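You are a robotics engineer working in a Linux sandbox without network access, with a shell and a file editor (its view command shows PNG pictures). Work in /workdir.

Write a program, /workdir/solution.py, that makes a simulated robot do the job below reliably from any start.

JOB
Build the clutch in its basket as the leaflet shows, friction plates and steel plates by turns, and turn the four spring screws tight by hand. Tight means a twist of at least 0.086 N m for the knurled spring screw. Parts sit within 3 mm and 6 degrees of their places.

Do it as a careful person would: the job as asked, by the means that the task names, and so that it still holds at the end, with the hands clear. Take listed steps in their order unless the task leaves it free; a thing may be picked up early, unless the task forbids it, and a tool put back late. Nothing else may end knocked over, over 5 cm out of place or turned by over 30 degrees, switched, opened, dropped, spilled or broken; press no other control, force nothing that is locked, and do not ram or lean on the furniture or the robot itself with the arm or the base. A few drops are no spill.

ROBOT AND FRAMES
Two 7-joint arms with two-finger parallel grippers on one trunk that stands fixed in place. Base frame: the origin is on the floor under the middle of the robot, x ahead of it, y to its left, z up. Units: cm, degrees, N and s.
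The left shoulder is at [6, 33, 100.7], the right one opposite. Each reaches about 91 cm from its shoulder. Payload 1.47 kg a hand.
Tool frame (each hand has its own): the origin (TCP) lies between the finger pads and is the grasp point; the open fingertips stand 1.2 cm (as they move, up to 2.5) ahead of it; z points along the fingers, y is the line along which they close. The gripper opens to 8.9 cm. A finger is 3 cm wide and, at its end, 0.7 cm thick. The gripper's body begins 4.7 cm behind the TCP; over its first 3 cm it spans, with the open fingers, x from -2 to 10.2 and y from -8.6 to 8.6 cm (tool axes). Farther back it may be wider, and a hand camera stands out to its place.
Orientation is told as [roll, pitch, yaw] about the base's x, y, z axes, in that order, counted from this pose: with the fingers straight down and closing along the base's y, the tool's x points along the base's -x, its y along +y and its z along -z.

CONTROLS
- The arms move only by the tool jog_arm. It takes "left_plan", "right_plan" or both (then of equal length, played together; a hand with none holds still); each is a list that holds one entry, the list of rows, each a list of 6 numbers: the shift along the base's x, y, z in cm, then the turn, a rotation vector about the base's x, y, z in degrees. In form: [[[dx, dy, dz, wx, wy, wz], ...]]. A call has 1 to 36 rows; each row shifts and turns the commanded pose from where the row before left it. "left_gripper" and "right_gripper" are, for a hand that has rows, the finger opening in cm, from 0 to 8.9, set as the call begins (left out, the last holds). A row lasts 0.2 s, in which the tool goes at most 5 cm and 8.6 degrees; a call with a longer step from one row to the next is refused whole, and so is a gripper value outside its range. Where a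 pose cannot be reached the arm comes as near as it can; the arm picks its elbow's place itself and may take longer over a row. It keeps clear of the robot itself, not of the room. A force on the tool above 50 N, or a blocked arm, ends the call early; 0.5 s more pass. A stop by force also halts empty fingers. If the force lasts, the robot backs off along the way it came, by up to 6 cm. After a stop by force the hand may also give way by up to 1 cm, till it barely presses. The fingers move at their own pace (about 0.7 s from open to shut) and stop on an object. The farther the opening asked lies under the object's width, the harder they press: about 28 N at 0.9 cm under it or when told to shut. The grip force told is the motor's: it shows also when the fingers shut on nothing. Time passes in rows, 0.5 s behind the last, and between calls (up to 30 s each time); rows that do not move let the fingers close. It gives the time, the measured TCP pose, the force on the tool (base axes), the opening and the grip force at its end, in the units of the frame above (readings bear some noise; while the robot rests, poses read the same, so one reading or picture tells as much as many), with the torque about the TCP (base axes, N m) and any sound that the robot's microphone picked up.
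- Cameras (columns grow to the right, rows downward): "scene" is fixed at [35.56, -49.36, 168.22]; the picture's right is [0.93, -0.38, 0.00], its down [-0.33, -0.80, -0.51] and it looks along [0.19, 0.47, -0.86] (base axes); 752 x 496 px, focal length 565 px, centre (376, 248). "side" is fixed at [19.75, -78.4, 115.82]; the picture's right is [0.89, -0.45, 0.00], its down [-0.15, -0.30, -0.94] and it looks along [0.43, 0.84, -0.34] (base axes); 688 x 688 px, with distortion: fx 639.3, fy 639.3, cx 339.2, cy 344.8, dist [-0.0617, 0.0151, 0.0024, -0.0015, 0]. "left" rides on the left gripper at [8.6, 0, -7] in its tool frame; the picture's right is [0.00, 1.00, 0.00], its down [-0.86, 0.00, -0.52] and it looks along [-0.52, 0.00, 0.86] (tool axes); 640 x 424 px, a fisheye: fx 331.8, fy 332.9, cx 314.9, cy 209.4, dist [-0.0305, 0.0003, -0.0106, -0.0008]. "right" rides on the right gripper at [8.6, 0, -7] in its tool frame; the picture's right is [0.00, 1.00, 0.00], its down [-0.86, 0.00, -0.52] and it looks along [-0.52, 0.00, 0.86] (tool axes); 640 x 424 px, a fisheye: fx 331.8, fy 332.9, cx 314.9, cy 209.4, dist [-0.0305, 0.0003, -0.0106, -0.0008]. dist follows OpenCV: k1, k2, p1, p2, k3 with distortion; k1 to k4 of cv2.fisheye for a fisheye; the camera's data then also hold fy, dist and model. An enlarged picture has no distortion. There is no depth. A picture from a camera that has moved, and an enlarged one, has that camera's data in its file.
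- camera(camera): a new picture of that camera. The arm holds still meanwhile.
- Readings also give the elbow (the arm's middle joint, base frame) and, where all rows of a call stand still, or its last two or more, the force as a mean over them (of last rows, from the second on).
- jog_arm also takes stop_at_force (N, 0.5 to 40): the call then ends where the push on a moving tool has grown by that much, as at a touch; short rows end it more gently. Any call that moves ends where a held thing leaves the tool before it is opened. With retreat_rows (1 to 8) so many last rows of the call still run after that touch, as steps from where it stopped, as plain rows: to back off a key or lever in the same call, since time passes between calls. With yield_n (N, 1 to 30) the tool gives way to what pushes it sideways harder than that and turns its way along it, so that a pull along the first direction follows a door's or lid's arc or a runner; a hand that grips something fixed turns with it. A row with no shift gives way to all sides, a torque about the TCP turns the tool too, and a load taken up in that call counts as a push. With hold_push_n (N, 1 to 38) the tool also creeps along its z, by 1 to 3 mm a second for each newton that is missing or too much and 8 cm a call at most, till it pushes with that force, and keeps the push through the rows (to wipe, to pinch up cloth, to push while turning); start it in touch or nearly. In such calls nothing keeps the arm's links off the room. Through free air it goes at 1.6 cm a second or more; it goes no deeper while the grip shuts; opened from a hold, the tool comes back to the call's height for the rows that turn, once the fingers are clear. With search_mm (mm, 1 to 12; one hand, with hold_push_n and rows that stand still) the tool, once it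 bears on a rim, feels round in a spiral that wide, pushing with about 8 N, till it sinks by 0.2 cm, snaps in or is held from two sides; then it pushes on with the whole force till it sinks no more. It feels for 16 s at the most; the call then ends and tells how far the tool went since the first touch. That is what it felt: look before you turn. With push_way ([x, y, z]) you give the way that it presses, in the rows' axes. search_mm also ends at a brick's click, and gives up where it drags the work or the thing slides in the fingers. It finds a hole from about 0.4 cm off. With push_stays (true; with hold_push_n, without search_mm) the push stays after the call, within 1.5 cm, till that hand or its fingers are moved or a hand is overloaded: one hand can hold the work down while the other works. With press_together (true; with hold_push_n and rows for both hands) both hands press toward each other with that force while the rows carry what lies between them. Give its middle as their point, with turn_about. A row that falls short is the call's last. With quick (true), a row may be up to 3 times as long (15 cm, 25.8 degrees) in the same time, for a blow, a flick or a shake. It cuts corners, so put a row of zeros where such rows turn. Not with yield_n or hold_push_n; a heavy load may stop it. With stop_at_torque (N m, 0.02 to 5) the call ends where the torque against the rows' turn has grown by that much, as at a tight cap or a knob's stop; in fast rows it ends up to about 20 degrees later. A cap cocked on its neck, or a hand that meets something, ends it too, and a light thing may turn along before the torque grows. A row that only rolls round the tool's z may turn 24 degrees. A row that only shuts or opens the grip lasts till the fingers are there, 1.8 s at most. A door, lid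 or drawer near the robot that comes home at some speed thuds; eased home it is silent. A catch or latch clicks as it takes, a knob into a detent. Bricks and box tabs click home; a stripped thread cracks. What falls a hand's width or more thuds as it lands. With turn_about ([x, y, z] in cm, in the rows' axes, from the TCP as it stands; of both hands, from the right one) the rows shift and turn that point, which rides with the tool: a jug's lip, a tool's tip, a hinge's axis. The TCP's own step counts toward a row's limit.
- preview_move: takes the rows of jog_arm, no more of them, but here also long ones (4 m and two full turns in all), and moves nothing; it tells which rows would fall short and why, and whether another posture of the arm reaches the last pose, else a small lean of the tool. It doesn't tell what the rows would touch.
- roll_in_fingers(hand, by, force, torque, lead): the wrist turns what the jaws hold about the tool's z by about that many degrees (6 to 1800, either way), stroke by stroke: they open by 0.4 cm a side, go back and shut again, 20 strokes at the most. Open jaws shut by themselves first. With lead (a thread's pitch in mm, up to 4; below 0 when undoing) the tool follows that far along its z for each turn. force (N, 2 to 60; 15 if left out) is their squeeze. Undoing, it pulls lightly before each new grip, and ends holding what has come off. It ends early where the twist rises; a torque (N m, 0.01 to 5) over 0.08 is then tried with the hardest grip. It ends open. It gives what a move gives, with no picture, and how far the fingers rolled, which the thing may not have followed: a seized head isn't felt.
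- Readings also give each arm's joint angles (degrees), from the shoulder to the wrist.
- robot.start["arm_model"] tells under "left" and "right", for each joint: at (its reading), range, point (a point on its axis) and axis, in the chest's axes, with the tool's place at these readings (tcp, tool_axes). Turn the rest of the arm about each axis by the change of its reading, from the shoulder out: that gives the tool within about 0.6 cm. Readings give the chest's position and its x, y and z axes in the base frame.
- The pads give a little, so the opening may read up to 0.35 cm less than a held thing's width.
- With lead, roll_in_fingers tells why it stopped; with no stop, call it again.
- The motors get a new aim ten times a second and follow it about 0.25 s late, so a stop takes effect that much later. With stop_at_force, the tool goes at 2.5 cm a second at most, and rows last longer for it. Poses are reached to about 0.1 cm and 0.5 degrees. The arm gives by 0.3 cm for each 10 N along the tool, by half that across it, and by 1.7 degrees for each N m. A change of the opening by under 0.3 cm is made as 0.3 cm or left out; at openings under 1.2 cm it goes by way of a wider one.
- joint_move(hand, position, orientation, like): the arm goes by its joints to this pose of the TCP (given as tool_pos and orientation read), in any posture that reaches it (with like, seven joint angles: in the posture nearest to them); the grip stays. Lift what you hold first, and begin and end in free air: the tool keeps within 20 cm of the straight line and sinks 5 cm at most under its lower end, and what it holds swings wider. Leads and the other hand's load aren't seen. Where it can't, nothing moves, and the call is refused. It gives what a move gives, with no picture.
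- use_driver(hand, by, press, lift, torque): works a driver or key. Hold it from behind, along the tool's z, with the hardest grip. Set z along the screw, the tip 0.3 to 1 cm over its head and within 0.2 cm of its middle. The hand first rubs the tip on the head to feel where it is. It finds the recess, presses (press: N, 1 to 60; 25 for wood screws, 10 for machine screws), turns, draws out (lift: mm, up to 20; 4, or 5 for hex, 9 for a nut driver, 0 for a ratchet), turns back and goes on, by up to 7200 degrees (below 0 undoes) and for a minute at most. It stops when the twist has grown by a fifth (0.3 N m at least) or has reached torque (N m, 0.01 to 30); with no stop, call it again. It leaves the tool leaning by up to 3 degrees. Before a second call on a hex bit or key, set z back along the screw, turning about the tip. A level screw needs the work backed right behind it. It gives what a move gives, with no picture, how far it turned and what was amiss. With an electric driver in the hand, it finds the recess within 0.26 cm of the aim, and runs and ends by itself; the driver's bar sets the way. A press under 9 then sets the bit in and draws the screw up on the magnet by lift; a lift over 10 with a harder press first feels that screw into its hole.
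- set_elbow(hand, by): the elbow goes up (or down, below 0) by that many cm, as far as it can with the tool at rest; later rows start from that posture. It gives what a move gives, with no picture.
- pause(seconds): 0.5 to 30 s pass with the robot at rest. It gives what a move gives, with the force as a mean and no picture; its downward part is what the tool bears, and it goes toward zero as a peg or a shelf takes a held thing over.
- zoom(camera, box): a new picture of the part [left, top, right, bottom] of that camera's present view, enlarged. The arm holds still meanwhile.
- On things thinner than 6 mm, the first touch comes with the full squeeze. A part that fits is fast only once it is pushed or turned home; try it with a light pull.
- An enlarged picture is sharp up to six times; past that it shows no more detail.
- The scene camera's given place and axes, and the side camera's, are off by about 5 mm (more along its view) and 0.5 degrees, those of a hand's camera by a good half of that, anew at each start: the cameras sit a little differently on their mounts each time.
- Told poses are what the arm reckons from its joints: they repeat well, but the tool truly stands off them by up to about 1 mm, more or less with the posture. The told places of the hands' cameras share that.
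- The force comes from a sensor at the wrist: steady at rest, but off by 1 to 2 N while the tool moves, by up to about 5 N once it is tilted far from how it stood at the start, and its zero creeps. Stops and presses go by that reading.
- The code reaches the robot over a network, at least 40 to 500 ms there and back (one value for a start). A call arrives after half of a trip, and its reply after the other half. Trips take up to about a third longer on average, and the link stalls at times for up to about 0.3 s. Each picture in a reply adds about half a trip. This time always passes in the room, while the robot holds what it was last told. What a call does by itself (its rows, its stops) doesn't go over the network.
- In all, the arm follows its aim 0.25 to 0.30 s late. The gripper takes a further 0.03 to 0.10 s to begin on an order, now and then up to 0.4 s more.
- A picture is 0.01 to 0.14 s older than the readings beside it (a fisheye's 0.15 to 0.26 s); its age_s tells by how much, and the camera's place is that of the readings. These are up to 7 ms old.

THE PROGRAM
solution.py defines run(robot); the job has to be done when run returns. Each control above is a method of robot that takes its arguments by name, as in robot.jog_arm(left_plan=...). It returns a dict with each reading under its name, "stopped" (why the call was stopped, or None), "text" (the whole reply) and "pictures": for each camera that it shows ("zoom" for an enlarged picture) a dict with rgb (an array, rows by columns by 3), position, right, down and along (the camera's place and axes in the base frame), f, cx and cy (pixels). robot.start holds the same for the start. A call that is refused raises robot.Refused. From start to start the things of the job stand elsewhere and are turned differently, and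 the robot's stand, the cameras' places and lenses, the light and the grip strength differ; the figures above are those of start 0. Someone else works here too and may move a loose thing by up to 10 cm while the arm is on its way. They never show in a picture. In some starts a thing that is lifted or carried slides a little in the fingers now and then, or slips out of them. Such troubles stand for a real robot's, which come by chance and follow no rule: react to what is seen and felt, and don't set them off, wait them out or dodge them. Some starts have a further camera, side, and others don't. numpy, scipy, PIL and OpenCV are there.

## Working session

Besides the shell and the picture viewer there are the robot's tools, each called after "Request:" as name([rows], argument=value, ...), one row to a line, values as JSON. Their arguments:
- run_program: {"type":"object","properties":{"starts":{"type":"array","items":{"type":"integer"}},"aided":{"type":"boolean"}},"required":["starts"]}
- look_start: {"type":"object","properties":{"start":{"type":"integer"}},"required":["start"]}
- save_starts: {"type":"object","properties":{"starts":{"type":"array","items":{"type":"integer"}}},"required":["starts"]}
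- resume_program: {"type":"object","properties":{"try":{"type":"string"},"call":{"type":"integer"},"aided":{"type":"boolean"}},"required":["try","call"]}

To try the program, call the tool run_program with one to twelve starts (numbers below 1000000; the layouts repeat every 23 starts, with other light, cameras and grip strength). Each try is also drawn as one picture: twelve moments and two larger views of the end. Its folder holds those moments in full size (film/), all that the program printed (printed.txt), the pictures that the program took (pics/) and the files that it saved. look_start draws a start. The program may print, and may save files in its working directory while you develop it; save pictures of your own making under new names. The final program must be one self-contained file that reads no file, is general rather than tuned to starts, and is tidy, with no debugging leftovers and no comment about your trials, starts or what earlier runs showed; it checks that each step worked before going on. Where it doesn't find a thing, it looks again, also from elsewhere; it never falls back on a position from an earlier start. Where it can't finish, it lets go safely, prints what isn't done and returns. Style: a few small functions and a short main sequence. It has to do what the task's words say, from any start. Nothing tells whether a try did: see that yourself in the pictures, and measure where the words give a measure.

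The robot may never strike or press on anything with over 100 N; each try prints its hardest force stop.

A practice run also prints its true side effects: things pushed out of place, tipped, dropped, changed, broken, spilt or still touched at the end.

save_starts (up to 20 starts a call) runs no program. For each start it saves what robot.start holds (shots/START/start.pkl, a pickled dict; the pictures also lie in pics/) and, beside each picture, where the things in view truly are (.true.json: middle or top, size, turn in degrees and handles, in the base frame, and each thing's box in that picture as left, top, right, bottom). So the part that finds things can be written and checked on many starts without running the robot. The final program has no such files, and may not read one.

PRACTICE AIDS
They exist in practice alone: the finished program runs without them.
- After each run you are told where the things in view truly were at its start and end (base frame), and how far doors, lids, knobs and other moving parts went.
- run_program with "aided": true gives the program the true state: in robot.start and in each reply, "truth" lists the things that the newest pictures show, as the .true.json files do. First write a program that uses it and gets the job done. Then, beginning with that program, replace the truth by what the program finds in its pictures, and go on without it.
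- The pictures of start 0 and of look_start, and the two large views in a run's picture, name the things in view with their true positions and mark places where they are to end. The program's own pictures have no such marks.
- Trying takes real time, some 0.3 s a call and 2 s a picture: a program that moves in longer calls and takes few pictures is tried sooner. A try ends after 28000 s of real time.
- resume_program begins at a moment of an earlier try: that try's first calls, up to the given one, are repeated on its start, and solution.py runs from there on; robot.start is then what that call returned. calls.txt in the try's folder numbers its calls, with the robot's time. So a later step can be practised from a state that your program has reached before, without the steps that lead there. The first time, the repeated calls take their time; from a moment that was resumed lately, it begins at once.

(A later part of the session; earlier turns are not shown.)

Request:
run_program(starts=[30,45,25,28,29,31,32,33,34,35], aided=true)

```text
start 30: the program ran to its end; ended at 2370 s after 649 calls; force stops 0; side effects: none; picture: runs/034_start30/film.png
truly, at the start (base frame, cm): brown friction plate middle [34.1, 28.8, 75.5], turned -92.0 degrees; plain steel plate middle [34.5, -13.2, 75.5], turned -83.0 degrees; brown friction plate middle [34.6, 44.2, 75.5], turned -74.0 degrees; plain steel plate middle [33.4, -28.2, 75.5], turned -61.0 degrees; brown friction plate middle [49.6, 28.2, 75.5], turned -56.0 degrees; red pressure plate middle [46.0, 44.3, 76.3], turned 22.0 degrees; clutch spring middle [42.0, -3.3, 75.1], turned -165.0 degrees; clutch spring middle [54.6, -2.9, 75.1], turned 172.0 degrees; clutch spring middle [44.2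, -20.7, 75.1], turned 159.0 degrees; clutch spring middle [43.7, -14.2, 75.1], turned 4.0 degrees; knurled spring screw middle [50.3, -10.0, 76.0], turned -92.0 degrees; knurled spring screw middle [57.6, -18.3, 75.0], turned -114.0 degrees; knurled spring screw middle [71.3, -20.9, 75.0], turned -36.0 degrees; knurled spring screw middle [56.2, -28.9, 75.0], turned -52.0 degrees; wooden plate rest middle [33.9, -20.7, 74.7], turned -94.0 degrees; drilled screw block middle [50.0, -16.6, 75.1], turned -92.0 degrees
truly, at the end (base frame, cm): brown friction plate middle [44.1, 9.0, 78.6], turned -90.0 degrees; plain steel plate middle [43.9, 9.0, 78.4], turned 0.0 degrees; brown friction plate middle [44.0, 9.1, 77.7], turned -90.0 degrees; plain steel plate middle [44.0, 9.0, 78.0], turned 29.0 degrees; brown friction plate middle [44.0, 9.0, 78.2], turned -45.0 degrees; red pressure plate middle [44.0, 9.1, 79.8], turned -90.0 degrees; clutch spring middle [42.0, 10.9, 80.7], turned -150.0 degrees; clutch spring middle [45.9, 10.9, 80.7], turned 175.0 degrees; clutch spring middle [42.1, 7.0, 80.7], turned -169.0 degrees; clutch spring middle [45.9, 7.0, 80.7], turned 18.0 degrees; knurled spring screw middle [45.9, 10.9, 81.6], turned -29.0 degrees; knurled spring screw middle [42.1, 10.9, 81.6], turned -86.0 degrees; knurled spring screw middle [42.1, 7.1, 81.6], turned -124.0 degrees; knurled spring screw middle [45.9, 7.1, 81.6], turned -14.0 degrees; wooden plate rest middle [34.4, 36.5, 74.7], turned -92.0 degrees; wooden plate rest middle [49.9, 35.9, 74.7], turned -92.0 degrees
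the spring has been moved; looking again
the arm was stopped on its way; looking again
The clutch is built and its four screws are tight.

start 45: the program ran to its end; ended at 2309 s after 685 calls; force stops 0; side effects: none; picture: runs/034_start45/film.png
truly, at the start (base frame, cm): brown friction plate middle [48.9, 31.9, 75.5], turned -87.0 degrees; plain steel plate middle [46.7, -7.2, 75.5], turned -76.0 degrees; brown friction plate middle [48.2, 47.3, 75.5], turned -69.0 degrees; plain steel plate middle [47.5, -22.2, 75.5], turned -54.0 degrees; brown friction plate middle [65.0, 33.3, 75.5], turned -54.0 degrees; red pressure plate middle [65.4, 57.4, 75.9], turned 14.0 degrees; clutch spring middle [60.9, -1.2, 75.1], turned -123.0 degrees; clutch spring middle [64.1, -11.6, 75.1], turned -19.0 degrees; clutch spring middle [61.1, -7.0, 75.1], turned -61.0 degrees; clutch spring middle [61.7, -20.0, 75.1], turned 56.0 degrees; knurled spring screw middle [70.2, -0.7, 75.0], turned -3.0 degrees; knurled spring screw middle [83.4, -12.0, 75.0], turned -10.0 degrees; knurled spring screw middle [76.0, -13.5, 75.0], turned -29.0 degrees; knurled spring screw middle [76.0, -22.6, 75.0], turned -26.0 degrees; wooden plate rest middle [47.1, -14.7, 74.7], turned -87.0 degrees; wooden plate rest middle [48.6, 39.6, 74.7], turned -87.0 degrees
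truly, at the end (base frame, cm): brown friction plate middle [59.0, 14.0, 78.2], turned -91.0 degrees; plain steel plate middle [59.0, 14.0, 78.4], turned -58.0 degrees; brown friction plate middle [59.0, 14.0, 78.6], turned -90.0 degrees; plain steel plate middle [59.1, 14.1, 78.0], turned -60.0 degrees; brown friction plate middle [59.0, 13.9, 77.7], turned -45.0 degrees; red pressure plate middle [58.9, 14.0, 79.8], turned -90.0 degrees; clutch spring middle [60.9, 16.0, 80.7], turned -117.0 degrees; clutch spring middle [57.0, 12.0, 80.7], turned 5.0 degrees; clutch spring middle [60.9, 12.1, 80.7], turned -39.0 degrees; clutch spring middle [57.0, 15.9, 80.7], turned 91.0 degrees; knurled spring screw middle [57.1, 15.9, 81.6], turned -129.0 degrees; knurled spring screw middle [57.1, 12.1, 81.6], turned -37.0 degrees; knurled spring screw middle [60.9, 12.1, 81.6], turned -62.0 degrees; knurled spring screw middle [60.9, 15.9, 81.6], turned -134.0 degrees; wooden plate rest middle [48.6, 39.6, 74.7], turned -87.0 degrees; wooden plate rest middle [65.0, 41.0, 74.7], turned -90.0 degrees
the spring does not go onto its post; looking again
the spring does not go onto its post; looking again
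The clutch is built and its four screws are tight.

start 25: the program ran to its end; ended at 1759 s after 549 calls; force stops 0; side effects: none; picture: runs/034_start25/film.png
truly, at the start (base frame, cm): brown friction plate middle [52.3, 20.6, 75.5], turned -95.0 degrees; plain steel plate middle [55.8, -23.5, 75.5], turned -83.0 degrees; brown friction plate middle [53.6, 35.9, 75.5], turned -77.0 degrees; plain steel plate middle [54.7, -38.5, 75.5], turned -61.0 degrees; brown friction plate middle [67.7, 19.3, 75.5], turned -59.0 degrees; red pressure plate middle [66.3, 31.8, 76.4], turned 116.0 degrees; clutch spring middle [63.6, -13.2, 75.1], turned 17.0 degrees; clutch spring middle [66.0, -19.5, 75.1], turned -178.0 degrees; clutch spring middle [68.5, -32.8, 75.1], turned -127.0 degrees; clutch spring middle [80.8, -30.7, 75.1], turned -72.0 degrees; knurled spring screw middle [74.5, -21.4, 76.0], turned -90.0 degrees; knurled spring screw middle [85.3, -31.4, 75.0], turned 45.0 degrees; knurled spring screw middle [67.7, -28.2, 75.0], turned 106.0 degrees; knurled spring screw middle [66.0, -37.1, 75.0], turned 95.0 degrees; wooden plate rest middle [55.2, -31.0, 74.7], turned -94.0 degrees; wooden plate rest middle [52.9, 28.3, 74.7], turned -95.0 degrees
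truly, at the end (base frame, cm): brown friction plate middle [64.0, -1.0, 78.6], turned -90.0 degrees; plain steel plate middle [64.0, -1.0, 78.0], turned -60.0 degrees; brown friction plate middle [64.0, -1.1, 78.2], turned -90.0 degrees; plain steel plate middle [64.0, -0.9, 78.4], turned -60.0 degrees; brown friction plate middle [64.0, -0.9, 77.7], turned -45.0 degrees; red pressure plate middle [64.0, -1.0, 79.8], turned 90.0 degrees; clutch spring middle [62.1, 1.0, 80.7], turned 28.0 degrees; clutch spring middle [65.9, -2.9, 80.7], turned -158.0 degrees; clutch spring middle [62.1, -3.0, 80.7], turned -94.0 degrees; clutch spring middle [65.8, 0.9, 80.7], turned -40.0 degrees; knurled spring screw middle [65.9, 0.9, 81.6], turned -28.0 degrees; knurled spring screw middle [65.9, -2.9, 81.6], turned 105.0 degrees; knurled spring screw middle [62.1, 0.9, 81.6], turned -175.0 degrees; knurled spring screw middle [62.1, -2.9, 81.6], turned -38.0 degrees; wooden plate rest middle [55.2, -31.0, 74.7], turned -94.0 degrees; wooden plate rest middle [52.9, 28.3, 74.7], turned -95.0 degrees
the arm was stopped on its way; looking again
The clutch is built and its four screws are tight.

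start 28: the program ran to its end; ended at 1864 s after 561 calls; force stops 0; side effects: none; picture: runs/034_start28/film.png
truly, at the start (base frame, cm): brown friction plate middle [49.5, 33.3, 75.5], turned -85.0 degrees; plain steel plate middle [49.8, -14.9, 75.5], turned -84.0 degrees; brown friction plate middle [48.2, 48.6, 75.5], turned -67.0 degrees; plain steel plate middle [48.6, -29.8, 75.5], turned -62.0 degrees; brown friction plate middle [65.0, 28.3, 75.5], turned -54.0 degrees; red pressure plate middle [66.6, 42.2, 76.4], turned -152.0 degrees; clutch spring middle [64.6, -7.4, 75.1], turned -150.0 degrees; clutch spring middle [58.7, -13.7, 75.1], turned -165.0 degrees; clutch spring middle [63.2, -19.3, 75.1], turned -37.0 degrees; clutch spring middle [58.6, -25.7, 75.1], turned 99.0 degrees; knurled spring screw middle [69.5, -11.4, 76.0], turned -90.0 degrees; knurled spring screw middle [79.2, -17.3, 75.0], turned 91.0 degrees; knurled spring screw middle [76.1, -23.1, 75.0], turned -11.0 degrees; knurled spring screw middle [69.5, -24.6, 76.0], turned -90.0 degrees; wooden plate rest middle [49.2, -22.3, 74.7], turned -95.0 degrees
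truly, at the end (base frame, cm): brown friction plate middle [58.9, 9.0, 78.2], turned -90.0 degrees; plain steel plate middle [59.0, 9.0, 78.0], turned -60.0 degrees; brown friction plate middle [59.0, 9.0, 78.6], turned -90.0 degrees; plain steel plate middle [58.9, 9.0, 78.4], turned -61.0 degrees; brown friction plate middle [59.0, 8.9, 77.7], turned -45.0 degrees; red pressure plate middle [59.0, 9.0, 79.8], turned 180.0 degrees; clutch spring middle [60.9, 10.9, 80.7], turned -130.0 degrees; clutch spring middle [60.9, 7.0, 80.7], turned -150.0 degrees; clutch spring middle [57.1, 7.1, 80.7], turned -16.0 degrees; clutch spring middle [57.1, 10.9, 80.7], turned 125.0 degrees; knurled spring screw middle [60.9, 10.9, 81.6], turned -63.0 degrees; knurled spring screw middle [60.9, 7.1, 81.6], turned 176.0 degrees; knurled spring screw middle [57.1, 7.1, 81.6], turned -85.0 degrees; knurled spring screw middle [57.1, 10.9, 81.6], turned -71.0 degrees; wooden plate rest middle [48.9, 40.9, 74.7], turned -85.0 degrees; wooden plate rest middle [65.0, 36.0, 74.7], turned -90.0 degrees
the arm was stopped on its way; looking again
The clutch is built and its four screws are tight.

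start 29: the program ran to its end; ended at 1884 s after 805 calls; force stops 0; side effects: none; picture: runs/034_start29/film.png
truly, at the start (base frame, cm): brown friction plate middle [55.6, 17.7, 75.5], turned -86.0 degrees; plain steel plate middle [56.6, -24.2, 75.5], turned -86.0 degrees; brown friction plate middle [54.5, 33.0, 75.5], turned -68.0 degrees; plain steel plate middle [54.7, -39.1, 75.5], turned -64.0 degrees; brown friction plate middle [70.0, 18.2, 75.5], turned -54.0 degrees; red pressure plate middle [64.6, 27.8, 76.2], turned -159.0 degrees; clutch spring middle [61.8, -13.8, 75.1], turned -106.0 degrees; clutch spring middle [75.4, -14.8, 75.1], turned 56.0 degrees; clutch spring middle [70.1, -22.9, 75.1], turned 12.0 degrees; clutch spring middle [66.1, -39.8, 75.1], turned -37.0 degrees; knurled spring screw middle [74.5, -21.4, 76.0], turned -90.0 degrees; knurled spring screw middle [70.8, -16.1, 75.0], turned 114.0 degrees; knurled spring screw middle [74.5, -30.2, 76.0], turned -90.0 degrees; knurled spring screw middle [87.2, -35.8, 75.0], turned -101.0 degrees; wooden plate rest middle [55.6, -31.7, 74.7], turned -97.0 degrees; wooden plate rest middle [55.0, 25.4, 74.7], turned -86.0 degrees
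truly, at the end (base frame, cm): brown friction plate middle [64.0, -1.0, 78.6], turned -90.0 degrees; plain steel plate middle [64.1, -1.0, 78.0], turned -60.0 degrees; brown friction plate middle [63.9, -1.0, 77.7], turned -90.0 degrees; plain steel plate middle [64.0, -0.9, 78.4], turned -60.0 degrees; brown friction plate middle [64.0, -1.0, 78.2], turned -45.0 degrees; red pressure plate middle [66.0, 7.8, 78.0], turned -179.0 degrees; clutch spring middle [61.8, -13.8, 75.1], turned -106.0 degrees; clutch spring middle [75.4, -14.8, 75.1], turned 56.0 degrees; clutch spring middle [70.1, -22.9, 75.1], turned 12.0 degrees; clutch spring middle [66.1, -39.8, 75.1], turned -37.0 degrees; knurled spring screw middle [74.5, -21.4, 76.0], turned -90.0 degrees; knurled spring screw middle [70.8, -16.1, 75.0], turned 114.0 degrees; knurled spring screw middle [74.5, -30.2, 76.0], turned -90.0 degrees; knurled spring screw middle [87.2, -35.8, 75.0], turned -101.0 degrees; wooden plate rest middle [55.6, -31.7, 74.7], turned -97.0 degrees; wooden plate rest middle [55.0, 25.4, 74.7], turned -86.0 degrees
the arm was stopped on its way; looking again
no pressure plate is to be seen where it can be gripped; looking again
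no pressure plate is to be seen where it can be gripped; looking again
no pressure plate is to be seen where it can be gripped; looking again
no pressure plate is to be seen where it can be gripped; looking again
no pressure plate is to be seen where it can be gripped; looking again
no pressure plate is to be seen where it can be gripped; looking again
no pressure plate is to be seen where it can be gripped; looking again
no pressure plate is to be seen where it can be gripped; looking again
no pressure plate is to be seen where it can be gripped; looking again
no pressure plate is to be seen where it can be gripped; looking again
no pressure plate is to be seen where it can be gripped; looking again
Giving up: a pressure plate is not in its place. Not done: pressure plate, spring 1, spring 2, spring 3, spring 4, screw 1, screw 2, screw 3, screw 4.

start 31: the program ran to its end; ended at 1972 s after 531 calls; force stops 0; side effects: none; picture: runs/034_start31/film.png
truly, at the start (base frame, cm): brown friction plate middle [53.8, 22.4, 75.5], turned -89.0 degrees; plain steel plate middle [53.7, -21.6, 75.5], turned -71.0 degrees; brown friction plate middle [53.6, 37.8, 75.5], turned -71.0 degrees; plain steel plate middle [55.7, -36.4, 75.5], turned -49.0 degrees; brown friction plate middle [70.0, 18.3, 75.5], turned -54.0 degrees; red pressure plate middle [68.9, 42.4, 75.9], turned -114.0 degrees; clutch spring middle [64.1, -21.3, 75.1], turned 16.0 degrees; clutch spring middle [70.1, -22.9, 75.1], turned 133.0 degrees; clutch spring middle [66.9, -31.7, 75.1], turned -108.0 degrees; clutch spring middle [79.2, -42.0, 75.1], turned 153.0 degrees; knurled spring screw middle [65.9, -13.6, 75.0], turned 137.0 degrees; knurled spring screw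 middle [82.8, -26.2, 75.0], turned -107.0 degrees; knurled spring screw middle [76.3, -28.0, 76.0], turned -91.0 degrees; knurled spring screw middle [73.0, -39.2, 75.0], turned -69.0 degrees; wooden plate rest middle [54.7, -29.0, 74.7], turned -82.0 degrees
truly, at the end (base frame, cm): brown friction plate middle [64.0, -1.0, 78.2], turned -90.0 degrees; plain steel plate middle [64.0, -1.0, 78.0], turned -61.0 degrees; brown friction plate middle [64.0, -1.1, 78.6], turned -90.0 degrees; plain steel plate middle [63.9, -1.0, 78.4], turned -60.0 degrees; brown friction plate middle [64.0, -1.1, 77.7], turned -45.0 degrees; red pressure plate middle [64.0, -1.1, 79.8], turned 180.0 degrees; clutch spring middle [62.1, -2.9, 80.7], turned 31.0 degrees; clutch spring middle [62.1, 0.9, 80.7], turned 153.0 degrees; clutch spring middle [65.9, -2.9, 80.7], turned -72.0 degrees; clutch spring middle [65.9, 0.9, 80.7], turned -176.0 degrees; knurled spring screw middle [65.9, -2.9, 81.6], turned -126.0 degrees; knurled spring screw middle [62.1, 0.9, 81.6], turned 144.0 degrees; knurled spring screw middle [65.9, 0.9, 81.6], turned -61.0 degrees; knurled spring screw middle [62.1, -2.9, 81.6], turned -126.0 degrees; wooden plate rest middle [53.7, 30.1, 74.7], turned -89.0 degrees; wooden plate rest middle [54.7, -29.0, 74.7], turned -82.0 degrees
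The clutch is built and its four screws are tight.

start 32: the program ran to its end; ended at 1745 s after 536 calls; force stops 0; side effects: none; picture: runs/034_start32/film.png
truly, at the start (base frame, cm): brown friction plate middle [52.4, 26.0, 75.5], turned -97.0 degrees; plain steel plate middle [52.9, -17.5, 75.5], turned -66.0 degrees; brown friction plate middle [54.3, 41.3, 75.5], turned -79.0 degrees; plain steel plate middle [56.2, -32.1, 75.5], turned -44.0 degrees; brown friction plate middle [70.0, 23.3, 75.5], turned -54.0 degrees; red pressure plate middle [70.3, 45.5, 76.0], turned 58.0 degrees; clutch spring middle [56.8, -7.5, 75.1], turned 167.0 degrees; clutch spring middle [67.4, -11.9, 75.1], turned -106.0 degrees; clutch spring middle [64.8, -18.3, 75.1], turned 136.0 degrees; clutch spring middle [66.9, -26.0, 75.1], turned 97.0 degrees; knurled spring screw middle [76.1, -7.3, 75.0], turned -33.0 degrees; knurled spring screw middle [74.5, -20.8, 76.0], turned -90.0 degrees; knurled spring screw middle [74.5, -25.2, 76.0], turned -90.0 degrees; knurled spring screw middle [70.7, -31.0, 75.0], turned -170.0 degrees; wooden plate rest middle [54.5, -24.8, 74.7], turned -77.0 degrees; drilled screw block middle [74.5, -23.0, 75.1], turned -90.0 degrees
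truly, at the end (base frame, cm): brown friction plate middle [64.1, 4.0, 78.2], turned -90.0 degrees; plain steel plate middle [64.0, 4.1, 78.4], turned -61.0 degrees; brown friction plate middle [64.0, 4.0, 78.6], turned -90.0 degrees; plain steel plate middle [64.1, 4.0, 78.0], turned -60.0 degrees; brown friction plate middle [64.0, 4.0, 77.7], turned -45.0 degrees; red pressure plate middle [64.0, 4.0, 79.8], turned 0.0 degrees; clutch spring middle [65.9, 5.8, 80.7], turned 174.0 degrees; clutch spring middle [62.1, 6.0, 80.7], turned -93.0 degrees; clutch spring middle [62.0, 2.0, 80.7], turned 153.0 degrees; clutch spring middle [65.9, 2.0, 80.7], turned 114.0 degrees; knurled spring screw middle [65.9, 2.1, 81.6], turned -179.0 degrees; knurled spring screw middle [65.9, 5.9, 81.6], turned -30.0 degrees; knurled spring screw middle [62.1, 5.9, 81.6], turned -20.0 degrees; knurled spring screw middle [62.1, 2.1, 81.6], turned -3.0 degrees; wooden plate rest middle [53.4, 33.6, 74.7], turned -97.0 degrees; wooden plate rest middle [54.5, -24.8, 74.7], turned -77.0 degrees
The clutch is built and its four screws are tight.

start 33: the program ran to its end; ended at 2062 s after 550 calls; force stops 0; side effects: none; picture: runs/034_start33/film.png
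truly, at the start (base frame, cm): brown friction plate middle [52.2, 28.4, 75.5], turned -102.0 degrees; plain steel plate middle [58.9, -17.7, 75.5], turned -88.0 degrees; brown friction plate middle [55.5, 43.4, 75.5], turned -84.0 degrees; plain steel plate middle [56.6, -32.5, 75.5], turned -66.0 degrees; brown friction plate middle [70.0, 23.3, 75.5], turned -54.0 degrees; red pressure plate middle [70.4, 41.6, 76.4], turned -74.0 degrees; clutch spring middle [76.2, 0.7, 75.1], turned 180.0 degrees; clutch spring middle [70.6, -20.5, 75.1], turned 168.0 degrees; clutch spring middle [67.9, -29.5, 75.1], turned -37.0 degrees; clutch spring middle [67.5, -24.4, 75.1], turned 169.0 degrees; knurled spring screw middle [75.1, -21.3, 76.0], turned -90.0 degrees; knurled spring screw middle [86.3, -21.4, 75.0], turned 74.0 degrees; knurled spring screw middle [75.1, -30.1, 76.0], turned -90.0 degrees; knurled spring screw middle [78.6, -36.2, 75.0], turned -123.0 degrees
truly, at the end (base frame, cm): brown friction plate middle [64.0, 4.0, 78.2], turned -90.0 degrees; plain steel plate middle [64.0, 4.0, 78.0], turned -60.0 degrees; brown friction plate middle [63.9, 3.9, 78.6], turned -90.0 degrees; plain steel plate middle [64.0, 4.1, 78.4], turned -61.0 degrees; brown friction plate middle [64.1, 4.0, 77.7], turned -45.0 degrees; red pressure plate middle [64.0, 4.0, 79.8], turned -90.0 degrees; clutch spring middle [65.8, 6.0, 80.7], turned 176.0 degrees; clutch spring middle [65.9, 2.1, 80.7], turned -172.0 degrees; clutch spring middle [62.2, 5.9, 80.7], turned -5.0 degrees; clutch spring middle [62.1, 2.1, 80.7], turned -172.0 degrees; knurled spring screw middle [62.1, 5.9, 81.6], turned -66.0 degrees; knurled spring screw middle [65.9, 2.1, 81.6], turned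 -173.0 degrees; knurled spring screw middle [65.9, 5.9, 81.6], turned -58.0 degrees; knurled spring screw middle [62.1, 2.1, 81.6], turned -151.0 degrees; wooden plate rest middle [53.8, 35.9, 74.7], turned -102.0 degrees; wooden plate rest middle [57.8, -25.2, 74.7], turned -99.0 degrees
The clutch is built and its four screws are tight.

start 34: the program ran to its end; ended at 1853 s after 560 calls; force stops 0; side effects: none; picture: runs/034_start34/film.png
truly, at the start (base frame, cm): brown friction plate middle [48.5, 34.0, 75.5], turned -108.0 degrees; plain steel plate middle [53.2, -10.0, 75.5], turned -90.0 degrees; brown friction plate middle [53.2, 48.7, 75.5], turned -90.0 degrees; plain steel plate middle [50.4, -24.8, 75.5], turned -68.0 degrees; brown friction plate middle [63.2, 29.2, 75.5], turned -72.0 degrees; red pressure plate middle [64.6, 48.4, 76.0], turned 177.0 degrees; clutch spring middle [63.1, -5.8, 75.1], turned -37.0 degrees; clutch spring middle [64.9, -14.7, 75.1], turned -97.0 degrees; clutch spring middle [63.0, -24.1, 75.1], turned -76.0 degrees; clutch spring middle [63.0, -36.7, 75.1], turned -63.0 degrees; knurled spring screw middle [70.1, -4.3, 75.0], turned 127.0 degrees; knurled spring screw middle [78.0, -17.6, 75.0], turned -6.0 degrees; knurled spring screw middle [69.5, -20.2, 76.0], turned -90.0 degrees; knurled spring screw middle [77.3, -25.5, 75.0], turned -34.0 degrees; wooden plate rest middle [51.8, -17.4, 74.7], turned -101.0 degrees; drilled screw block middle [69.5, -18.0, 75.1], turned -90.0 degrees
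truly, at the end (base frame, cm): brown friction plate middle [59.0, 9.0, 78.6], turned -90.0 degrees; plain steel plate middle [59.0, 9.1, 78.0], turned -61.0 degrees; brown friction plate middle [59.0, 9.1, 78.2], turned -90.0 degrees; plain steel plate middle [59.0, 9.0, 78.4], turned -60.0 degrees; brown friction plate middle [59.0, 8.9, 77.7], turned -45.0 degrees; red pressure plate middle [59.0, 9.0, 79.8], turned 90.0 degrees; clutch spring middle [57.1, 10.9, 80.7], turned -20.0 degrees; clutch spring middle [57.1, 7.1, 80.7], turned -69.0 degrees; clutch spring middle [61.0, 7.1, 80.7], turned -48.0 degrees; clutch spring middle [60.9, 10.8, 80.7], turned -20.0 degrees; knurled spring screw middle [57.1, 10.9, 81.6], turned -19.0 degrees; knurled spring screw middle [60.9, 7.1, 81.6], turned -57.0 degrees; knurled spring screw middle [60.9, 10.9, 81.6], turned -15.0 degrees; knurled spring screw middle [57.1, 7.1, 81.6], turned -62.0 degrees; wooden plate rest middle [50.8, 41.4, 74.7], turned -108.0 degrees; wooden plate rest middle [65.6, 36.5, 74.7], turned -108.0 degrees
the spring has been moved; looking again
The clutch is built and its four screws are tight.

start 35: the program ran to its end; ended at 1945 s after 553 calls; force stops 0; side effects: none; picture: runs/034_start35/film.png
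truly, at the start (base frame, cm): brown friction plate middle [48.8, 39.4, 75.5], turned -100.0 degrees; plain steel plate middle [48.1, -3.1, 75.5], turned -75.0 degrees; brown friction plate middle [51.5, 54.6, 75.5], turned -82.0 degrees; plain steel plate middle [49.2, -18.0, 75.5], turned -53.0 degrees; brown friction plate middle [64.1, 36.7, 75.5], turned -64.0 degrees; red pressure plate middle [61.1, 61.9, 75.8], turned -32.0 degrees; clutch spring middle [60.3, -9.7, 75.1], turned 161.0 degrees; clutch spring middle [64.3, -11.8, 75.1], turned 78.0 degrees; clutch spring middle [64.3, -5.2, 75.1], turned -70.0 degrees; clutch spring middle [74.5, -22.6, 75.1], turned -17.0 degrees; knurled spring screw middle [62.8, -0.1, 75.0], turned -69.0 degrees; knurled spring screw middle [77.7, -11.0, 75.0], turned 84.0 degrees; knurled spring screw middle [79.4, -16.3, 75.0], turned -26.0 degrees; knurled spring screw middle [81.0, -26.5, 75.0], turned 42.0 degrees; wooden plate rest middle [50.2, 47.0, 74.7], turned -100.0 degrees; wooden plate rest middle [48.6, -10.5, 74.7], turned -86.0 degrees
truly, at the end (base frame, cm): brown friction plate middle [59.0, 13.9, 78.6], turned -90.0 degrees; plain steel plate middle [59.0, 14.0, 78.4], turned -60.0 degrees; brown friction plate middle [58.9, 13.9, 77.7], turned -90.0 degrees; plain steel plate middle [59.0, 14.1, 78.0], turned -60.0 degrees; brown friction plate middle [58.9, 14.0, 78.2], turned -45.0 degrees; red pressure plate middle [58.9, 14.0, 79.8], turned -90.0 degrees; clutch spring middle [57.1, 12.1, 80.7], turned -176.0 degrees; clutch spring middle [60.9, 12.1, 80.7], turned 100.0 degrees; clutch spring middle [57.1, 15.9, 80.7], turned -56.0 degrees; clutch spring middle [60.9, 15.9, 80.7], turned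 16.0 degrees; knurled spring screw middle [60.9, 12.1, 81.6], turned -25.0 degrees; knurled spring screw middle [57.1, 15.9, 81.6], turned -111.0 degrees; knurled spring screw middle [57.1, 12.1, 81.6], turned -81.0 degrees; knurled spring screw middle [60.9, 15.9, 81.6], turned -23.0 degrees; wooden plate rest middle [50.2, 47.0, 74.7], turned -100.0 degrees; wooden plate rest middle [65.5, 44.3, 74.7], turned -100.0 degrees
The clutch is built and its four screws are tight.
```

```bash
cd /workdir; ls runs | tail -20; ls runs/034_start29; ls runs/034_start29/pics | wc -l; cp -r runs/034_start29 keep/runs/; du -sh keep/runs; wc -l src/*.py
```

```text
033_start23
033_start24
033_start26
033_start27
033_start30
033_start36
033_start39
033_start42
033_start43
033_start45
034_start25
034_start28
034_start29
034_start30
034_start31
034_start32
034_start33
034_start34
034_start35
034_start45
calls.txt
film
film.png
log.txt
pics
printed.txt
recs.pkl
solution.py
628
1.3G	keep/runs
   94 src/a_head.py
  147 src/b_hand.py
   72 src/c_view.py
   87 src/d_fit.py
  206 src/e_parts.py
   62 src/f_basket.py
  141 src/g_motion.py
   95 src/h_search.py
  226 src/i_handle.py
  135 src/j_main.py
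 1265 total
```

```bash
cd /workdir; cat src/a_head.py src/b_hand.py src/c_view.py
```

```text
"""Builds the clutch: five plates, the pressure plate, four springs and four hand-tight screws.

Lengths are in cm, angles in degrees, poses are 4 x 4 matrices in the base frame.
"""
import itertools
from collections import namedtuple
from contextlib import suppress
from functools import cached_property, lru_cache

import cv2
import numpy as np
from scipy import ndimage
from scipy.optimize import least_squares
from scipy.spatial.transform import Rotation

X, Y, Z = np.eye(3)


class Trouble(Exception):
    """A step did not work."""


# ---------------------------------------------------------------- geometry

def unit(v):
    return v / np.linalg.norm(v, axis=-1, keepdims=True)


def heading(angle):
    """Level unit vector(s) at an angle from the base's x."""
    a = np.radians(angle)
    return np.stack([np.cos(a), np.sin(a), 0 * a], -1)


def bearing(v):
    return np.degrees(np.arctan2(v[1], v[0]))


def wrap(angle, period=360):
    return (angle + period / 2) % period - period / 2


def angle_between(a, b):
    return np.degrees(np.arccos(np.clip(a @ b, -1, 1)))


def pose(shift=(0, 0, 0), turn=(0, 0, 0)):
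    """The pose made of a shift and a rotation vector."""
    T = np.eye(4)
    T[:3, :3] = cv2.Rodrigues(np.radians(np.array(turn, float)))[0]
    T[:3, 3] = shift
    return T


def frame(origin, z, x=X):
    """The pose at origin with this z axis, and its x axis as near to x as can be."""
    if abs(unit(z) @ unit(x)) > 0.9999:
        x = np.roll(x, 1)
    y = unit(np.cross(z, x))
    T = pose(origin)
    T[:3, :3] = np.c_[np.cross(y, unit(z)), y, unit(z)]
    return T


def apply(T, points):
    return points @ T[:3, :3].T + T[:3, 3]


def inverse(T):
    return np.linalg.inv(T)


def step_between(A, B):
    """Shift and rotation vector, in the base's axes, that lead from pose A to pose B."""
    turn = Rotation.from_matrix(B[:3, :3] @ A[:3, :3].T).as_rotvec(degrees=True)
    return np.r_[B[:3, 3] - A[:3, 3], turn]


def distance(A, B):
    return np.linalg.norm(A[:3, 3] - B[:3, 3])


def tilt(T):
    return angle_between(T[:3, 2], Z)


def raised(T, height):
    return pose(Z * height) @ T


def lattice(xs, ys, zs):
    return np.array(list(itertools.product(xs, ys, zs)), float)


# ---------------------------------------------------------------- the hands

FINGERS_DOWN = pose(turn=(0, 180, 0))
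FINGER = 0.7


def fingertip(opening):
    """How far the fingertips stand ahead of the TCP."""
    return np.sqrt(5.47 ** 2 - (opening / 2 - 0.9) ** 2) - 2.95


def pad_outline(opening):
    """Points round the edge of one finger's pad, on both of its faces."""
    edge = [(1.1, 0), (1.38, 0.12), (1.5, 0.4), (0.55, 0), (0, 0)]
    edge += [(1.5, back) for back in (0.9, 1.4, 2, 2.6, 3.3, 4)]
    return np.array([(sign * x, opening / 2 + out, fingertip(opening) - back)
                     for x, back in edge for sign in (1, -1) for out in (0, FINGER / 2, FINGER)])


@lru_cache
def hand_points(opening):
    """Points on the outside of the whole gripper, in the tool frame."""
    half, tip = opening / 2, fingertip(opening)
    side = np.vstack([
        pad_outline(opening),
        lattice((-0.6, 0, 0.6), [half + 1.35], tip - np.array([0.8, 1.5, 2.5, 3.5])),
        lattice((-1.4, 1.4), [half + 0.3, half + 1.8], [tip - 4.4]),
        lattice((-0.8, 0.8), [5.1 + 0.42 * opening], [-3.9]),
        lattice((-2.3, 0, 2.3), (0, 1.7, 3.4, 5), [-4.5]),
        lattice((-3.2, 3.2), (0, 2.5, 5), (-8, -12)),
        lattice((-4.4, 0, 4.4), (0, 5.5), (-16, -20, -25)),
        lattice([-6.4], (0, 2.1), (-7.4, -9.5, -11.8)),
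        lattice((7, 9, 11), (0, 1.7), (-6.3, -10))])
    return np.vstack([side, side * [1, -1, 1]])


class Hand:
    """One arm with its gripper and its camera."""

    def __init__(self, robot, side, bench):
        self.robot, self.side, self.bench = robot, side, bench
        self.arm = {key: np.array(value) for key, value in robot.start["arm_model"][side].items()}
        self.chest = np.array(robot.start["chest position"])
        self.shoulder = self.chest + self.arm["point"][0]
        self.read(robot.start)
        picture = robot.start["pictures"][side]
        self.camera = inverse(self.pose) @ frame(*(np.array(picture[key]) for key in ("position", "along", "right")))
        colours = picture["rgb"].reshape(-1, 3).astype(float)
        self.table_colour = np.median(colours[colours[:, 2] > 1.2 * colours[:, 0] + 8], axis=0)
        self.first_view = View(picture, self)
        self.basket = raised(self.pose, -35)

    def read(self, reply):
        told = Rotation.from_euler("xyz", reply[self.side + "_orientation"], degrees=True)
        self.pose = pose(reply[self.side + "_tool_pos"], told.as_rotvec(degrees=True)) @ FINGERS_DOWN
        self.joints = np.array(reply[self.side + "_joint angles"])
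        self.opening = reply[self.side + "_opening"]
        self.force = np.array(reply[self.side + "_contact_force"])
        return reply

    def call(self, control, **arguments):
        try:
            return getattr(self.robot, control)(**arguments)
        except self.robot.Refused as refusal:
            raise Trouble(f"{control} was refused ({refusal})") from refusal

    def chain(self, joints):
        """The tool's pose, the joints' axes and points on them, at these joint angles."""
        T, axes, points = pose(self.chest), [], []
        for axis, point, angle in zip(self.arm["axis"], self.arm["point"], joints - self.arm["at"]):
            axes.append(T[:3, :3] @ axis)
            points.append(apply(T, point))
            T = T @ pose(point, axis * angle) @ pose(-point)
        tool = frame(self.arm["tcp"], self.arm["tool_axes"][2], self.arm["tool_axes"][0])
        return T @ tool, np.array(axes), np.array(points)

    def stretch(self, T):
        """Distance from the shoulder to the wrist with the tool at T."""
        flange = T[:3, 3] - 24.7 * T[:3, 2] - self.shoulder
        along = flange @ T[:3, 2]
        return np.hypot(along, np.sqrt(flange @ flange - along ** 2) - 7.6)

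    def solve(self, T):
        """Elbow-up joint angles for pose T, well within their ranges, or None."""
        if not 24 < self.stretch(T) < 63.8:
            return None
        sense = self.arm["axis"][0][2]
        joints = np.array([sense * bearing(T[:3, 3] - self.shoulder), 30, 0, 80, 0, 50, 0])
        left = inverse(self.chain(joints)[0]) @ T
        joints[6] = sense * bearing([left[0, 0] + left[1, 1], left[1, 0] - left[0, 1]])
        for _ in range(30):
            tool, axes, points = self.chain(joints)
            miss = step_between(tool, T) / np.repeat([30, 57.3], 3)
            if np.linalg.norm(miss) < 2e-3:
                joints = wrap(joints)
                return joints if abs(joints[6]) < 160 and abs(joints[4]) < 130 and joints[5] > -70 else None
            J = np.c_[np.cross(axes, tool[:3, 3] - points) / 30, axes].T * [1, 1, 0, 1, 1, 1, 1]
            change = np.degrees(np.linalg.solve(J.T @ J + 1e-3 * np.eye(7), J.T @ miss))
            joints += change / max(1, abs(change).max() / 20)
            joints[3] = max(joints[3], 28)
        return None

    def jog(self, rows, opening=None, **options):
        """Plays rows; tells whether they ran to their end."""
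        if opening is not None:
            options[self.side + "_gripper"] = float(np.clip(opening, 0, 8.9))
        for first in range(0, len(rows), 36):
            options[self.side + "_plan"] = [np.array(rows[first:first + 36], float).tolist()]
            if self.read(self.call("jog_arm", **options))["stopped"]:
                return False
        return True

    def follow(self, path, opening=None, pace=3.0, **options):
        """Goes through poses on straight lines, at pace cm a row, and eases into the last."""
        rows = []
        for A, B in zip([self.pose] + path, path):
            step = step_between(A, B)
            count = int(max(np.linalg.norm(step[:3]) / pace, np.linalg.norm(step[3:]) / 8.4)) + 1
            rows += [step / count] * count
        return self.jog(rows[:-1] + [rows[-1] * part for part in (0.7, 0.3, 0, 0, 0)], opening, **options)

    def right_posture(self, joints):
        """Brings an elbow that has swung aside up again; these joint angles give the tool's pose with it up."""
        T = self.pose
        if abs(self.joints[2]) > 20:
            self.read(self.call("set_elbow", hand=self.side, by=15))
        if abs(self.joints[2]) > 60:
            angles = Rotation.from_matrix((T @ inverse(FINGERS_DOWN))[:3, :3]).as_euler("xyz", degrees=True)
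            with suppress(Trouble):
                self.read(self.call("joint_move", hand=self.side, position=T[:3, 3].tolist(),
                                    orientation=angles.tolist(), like=joints.tolist()))

    def set_fingers(self, opening):
        self.jog([np.zeros(6)], opening)

    def look(self, point=None, radius=None):
        """A whole picture, or an enlarged one of what lies within radius of point."""
        if point is None:
            return View(self.call("camera", camera=self.side)["pictures"][self.side], self)
        ball = point + radius * unit(lattice(*[(-1, 0.01, 1)] * 3))
        rim = self.first_view.pixels(apply(inverse(self.pose @ self.camera), ball))
        size = self.first_view.rgb.shape[1::-1]
        low = np.clip(rim.min(0), 0, np.subtract(size, 40))
        box = np.r_[low, np.clip(rim.max(0), low + 40, size)].astype(int).tolist()
        return View(self.call("zoom", camera=self.side, box=box)["pictures"]["zoom"], self)


# ---------------------------------------------------------------- pictures

class View:
    """A picture of a hand's camera, with its projection and the materials that it shows."""

    def __init__(self, picture, hand):
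        self.picture, self.hand, self.rgb = picture, hand, picture["rgb"]
        self.tool, self.opening = hand.pose, hand.opening

    @property
    def pose(self):
        return self.tool @ self.hand.camera

    def pixels(self, seen):
        """Pixel coordinates of points given in the camera's frame."""
        p = self.picture
        off_axis = np.hypot(seen[..., :1], seen[..., 1:2]) + 1e-9
        if p.get("model") == "fisheye":
            angle = np.minimum(np.arctan2(off_axis, seen[..., 2:]), 1.3)
            scale = angle * np.polyval([*p["dist"][::-1], 1], angle ** 2) / off_axis
        else:
            scale = 1 / np.maximum(seen[..., 2:], 0.1)
        return seen[..., :2] * scale * [p["f"], p.get("fy", p["f"])] + [p["cx"] - 0.5, p["cy"] - 0.5]

    def project(self, points):
        return self.pixels(apply(inverse(self.pose), points))

    def sample(self, image, points, outside=0):
        """The values that an image of this view has at a 2D array of points."""
        where = self.project(points).astype(np.float32)
        return cv2.remap(np.asarray(image, np.float32), where, None, cv2.INTER_LINEAR, borderValue=[outside] * 3)

    def relative(self, floor):
        """How much warmer, yellower and brighter than the table each pixel is, on a log scale."""
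        light = cv2.GaussianBlur(self.rgb.astype(np.float32), (0, 0), 1)
        r, g, b = np.log((light + floor) / (self.hand.table_colour + floor)).transpose(2, 0, 1)
        return r - g, g - b, g

    @cached_property
    def tones(self):
        return np.dstack(self.relative(20)).astype(np.float32) * np.float32([1, 1, 0.4])

    def fingers(self):
        """A mask of the hand's own fingers."""
        mask = np.zeros(self.rgb.shape[:2], np.uint8)
        pad = np.vstack([pad_outline(self.opening) + shift for shift in lattice((-0.2, 0.2), (-0.2, 0.7), [0.2])])
        linkage = lattice((-1.5, 1.5), self.opening / 2 + np.array([0, 2.2]), [fingertip(self.opening) - 3.4])
        linkage = np.vstack([linkage, lattice((-1.5, 1.5), (2, 6 + 0.42 * self.opening), (-3, -5))])
        for piece, sign in itertools.product((pad, linkage), (1, -1)):
            corners = self.project(apply(self.tool, piece * [1, sign, 1])).astype(np.int32)
            cv2.fillConvexPoly(mask, cv2.convexHull(corners), 1)
        return mask > 0

    @cached_property
    def shows(self):
        """A mask for each material, told apart by how its colour differs from the table's."""
        warm, yellow, green = self.relative(4)
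        blue, hue = green - yellow, warm + yellow
        bluish = (hue < 0.24) & (blue > -1.3)
        span = int(3.2 * self.picture["f"] / max(self.pose[2, 3] - self.hand.basket[2, 3], 12))
        table_nearby = ndimage.grey_closing(np.where(bluish, blue, -9), size=span)
        dark = blue < np.where(table_nearby > -9, table_nearby, -0.1) - 0.42
        patch = np.full(2, max(span // 12, 2))
        plain_grey = ndimage.binary_opening(abs(cv2.blur(hue, patch) - 0.49) < 0.055, np.ones(2 * patch))
        gold = (yellow > 0.8) & (yellow > warm + 0.3)
        wood = (hue > 0.72) & (warm < 0.58) & ~gold
        lining = (warm > 0.58) & (warm < 1.05) & (yellow > 0.4) & ~gold
        steel = (abs(hue - 0.46) < 0.22) & (green > -0.3)
        return {"table": bluish & ~(dark & (hue > 0.17)), "dark": dark & (hue < 0.7) & ~plain_grey & ~self.fingers(),
                "gold": gold, "red": warm > 1.05, "lining": lining, "steel": steel, "flat": wood | lining | steel}
```

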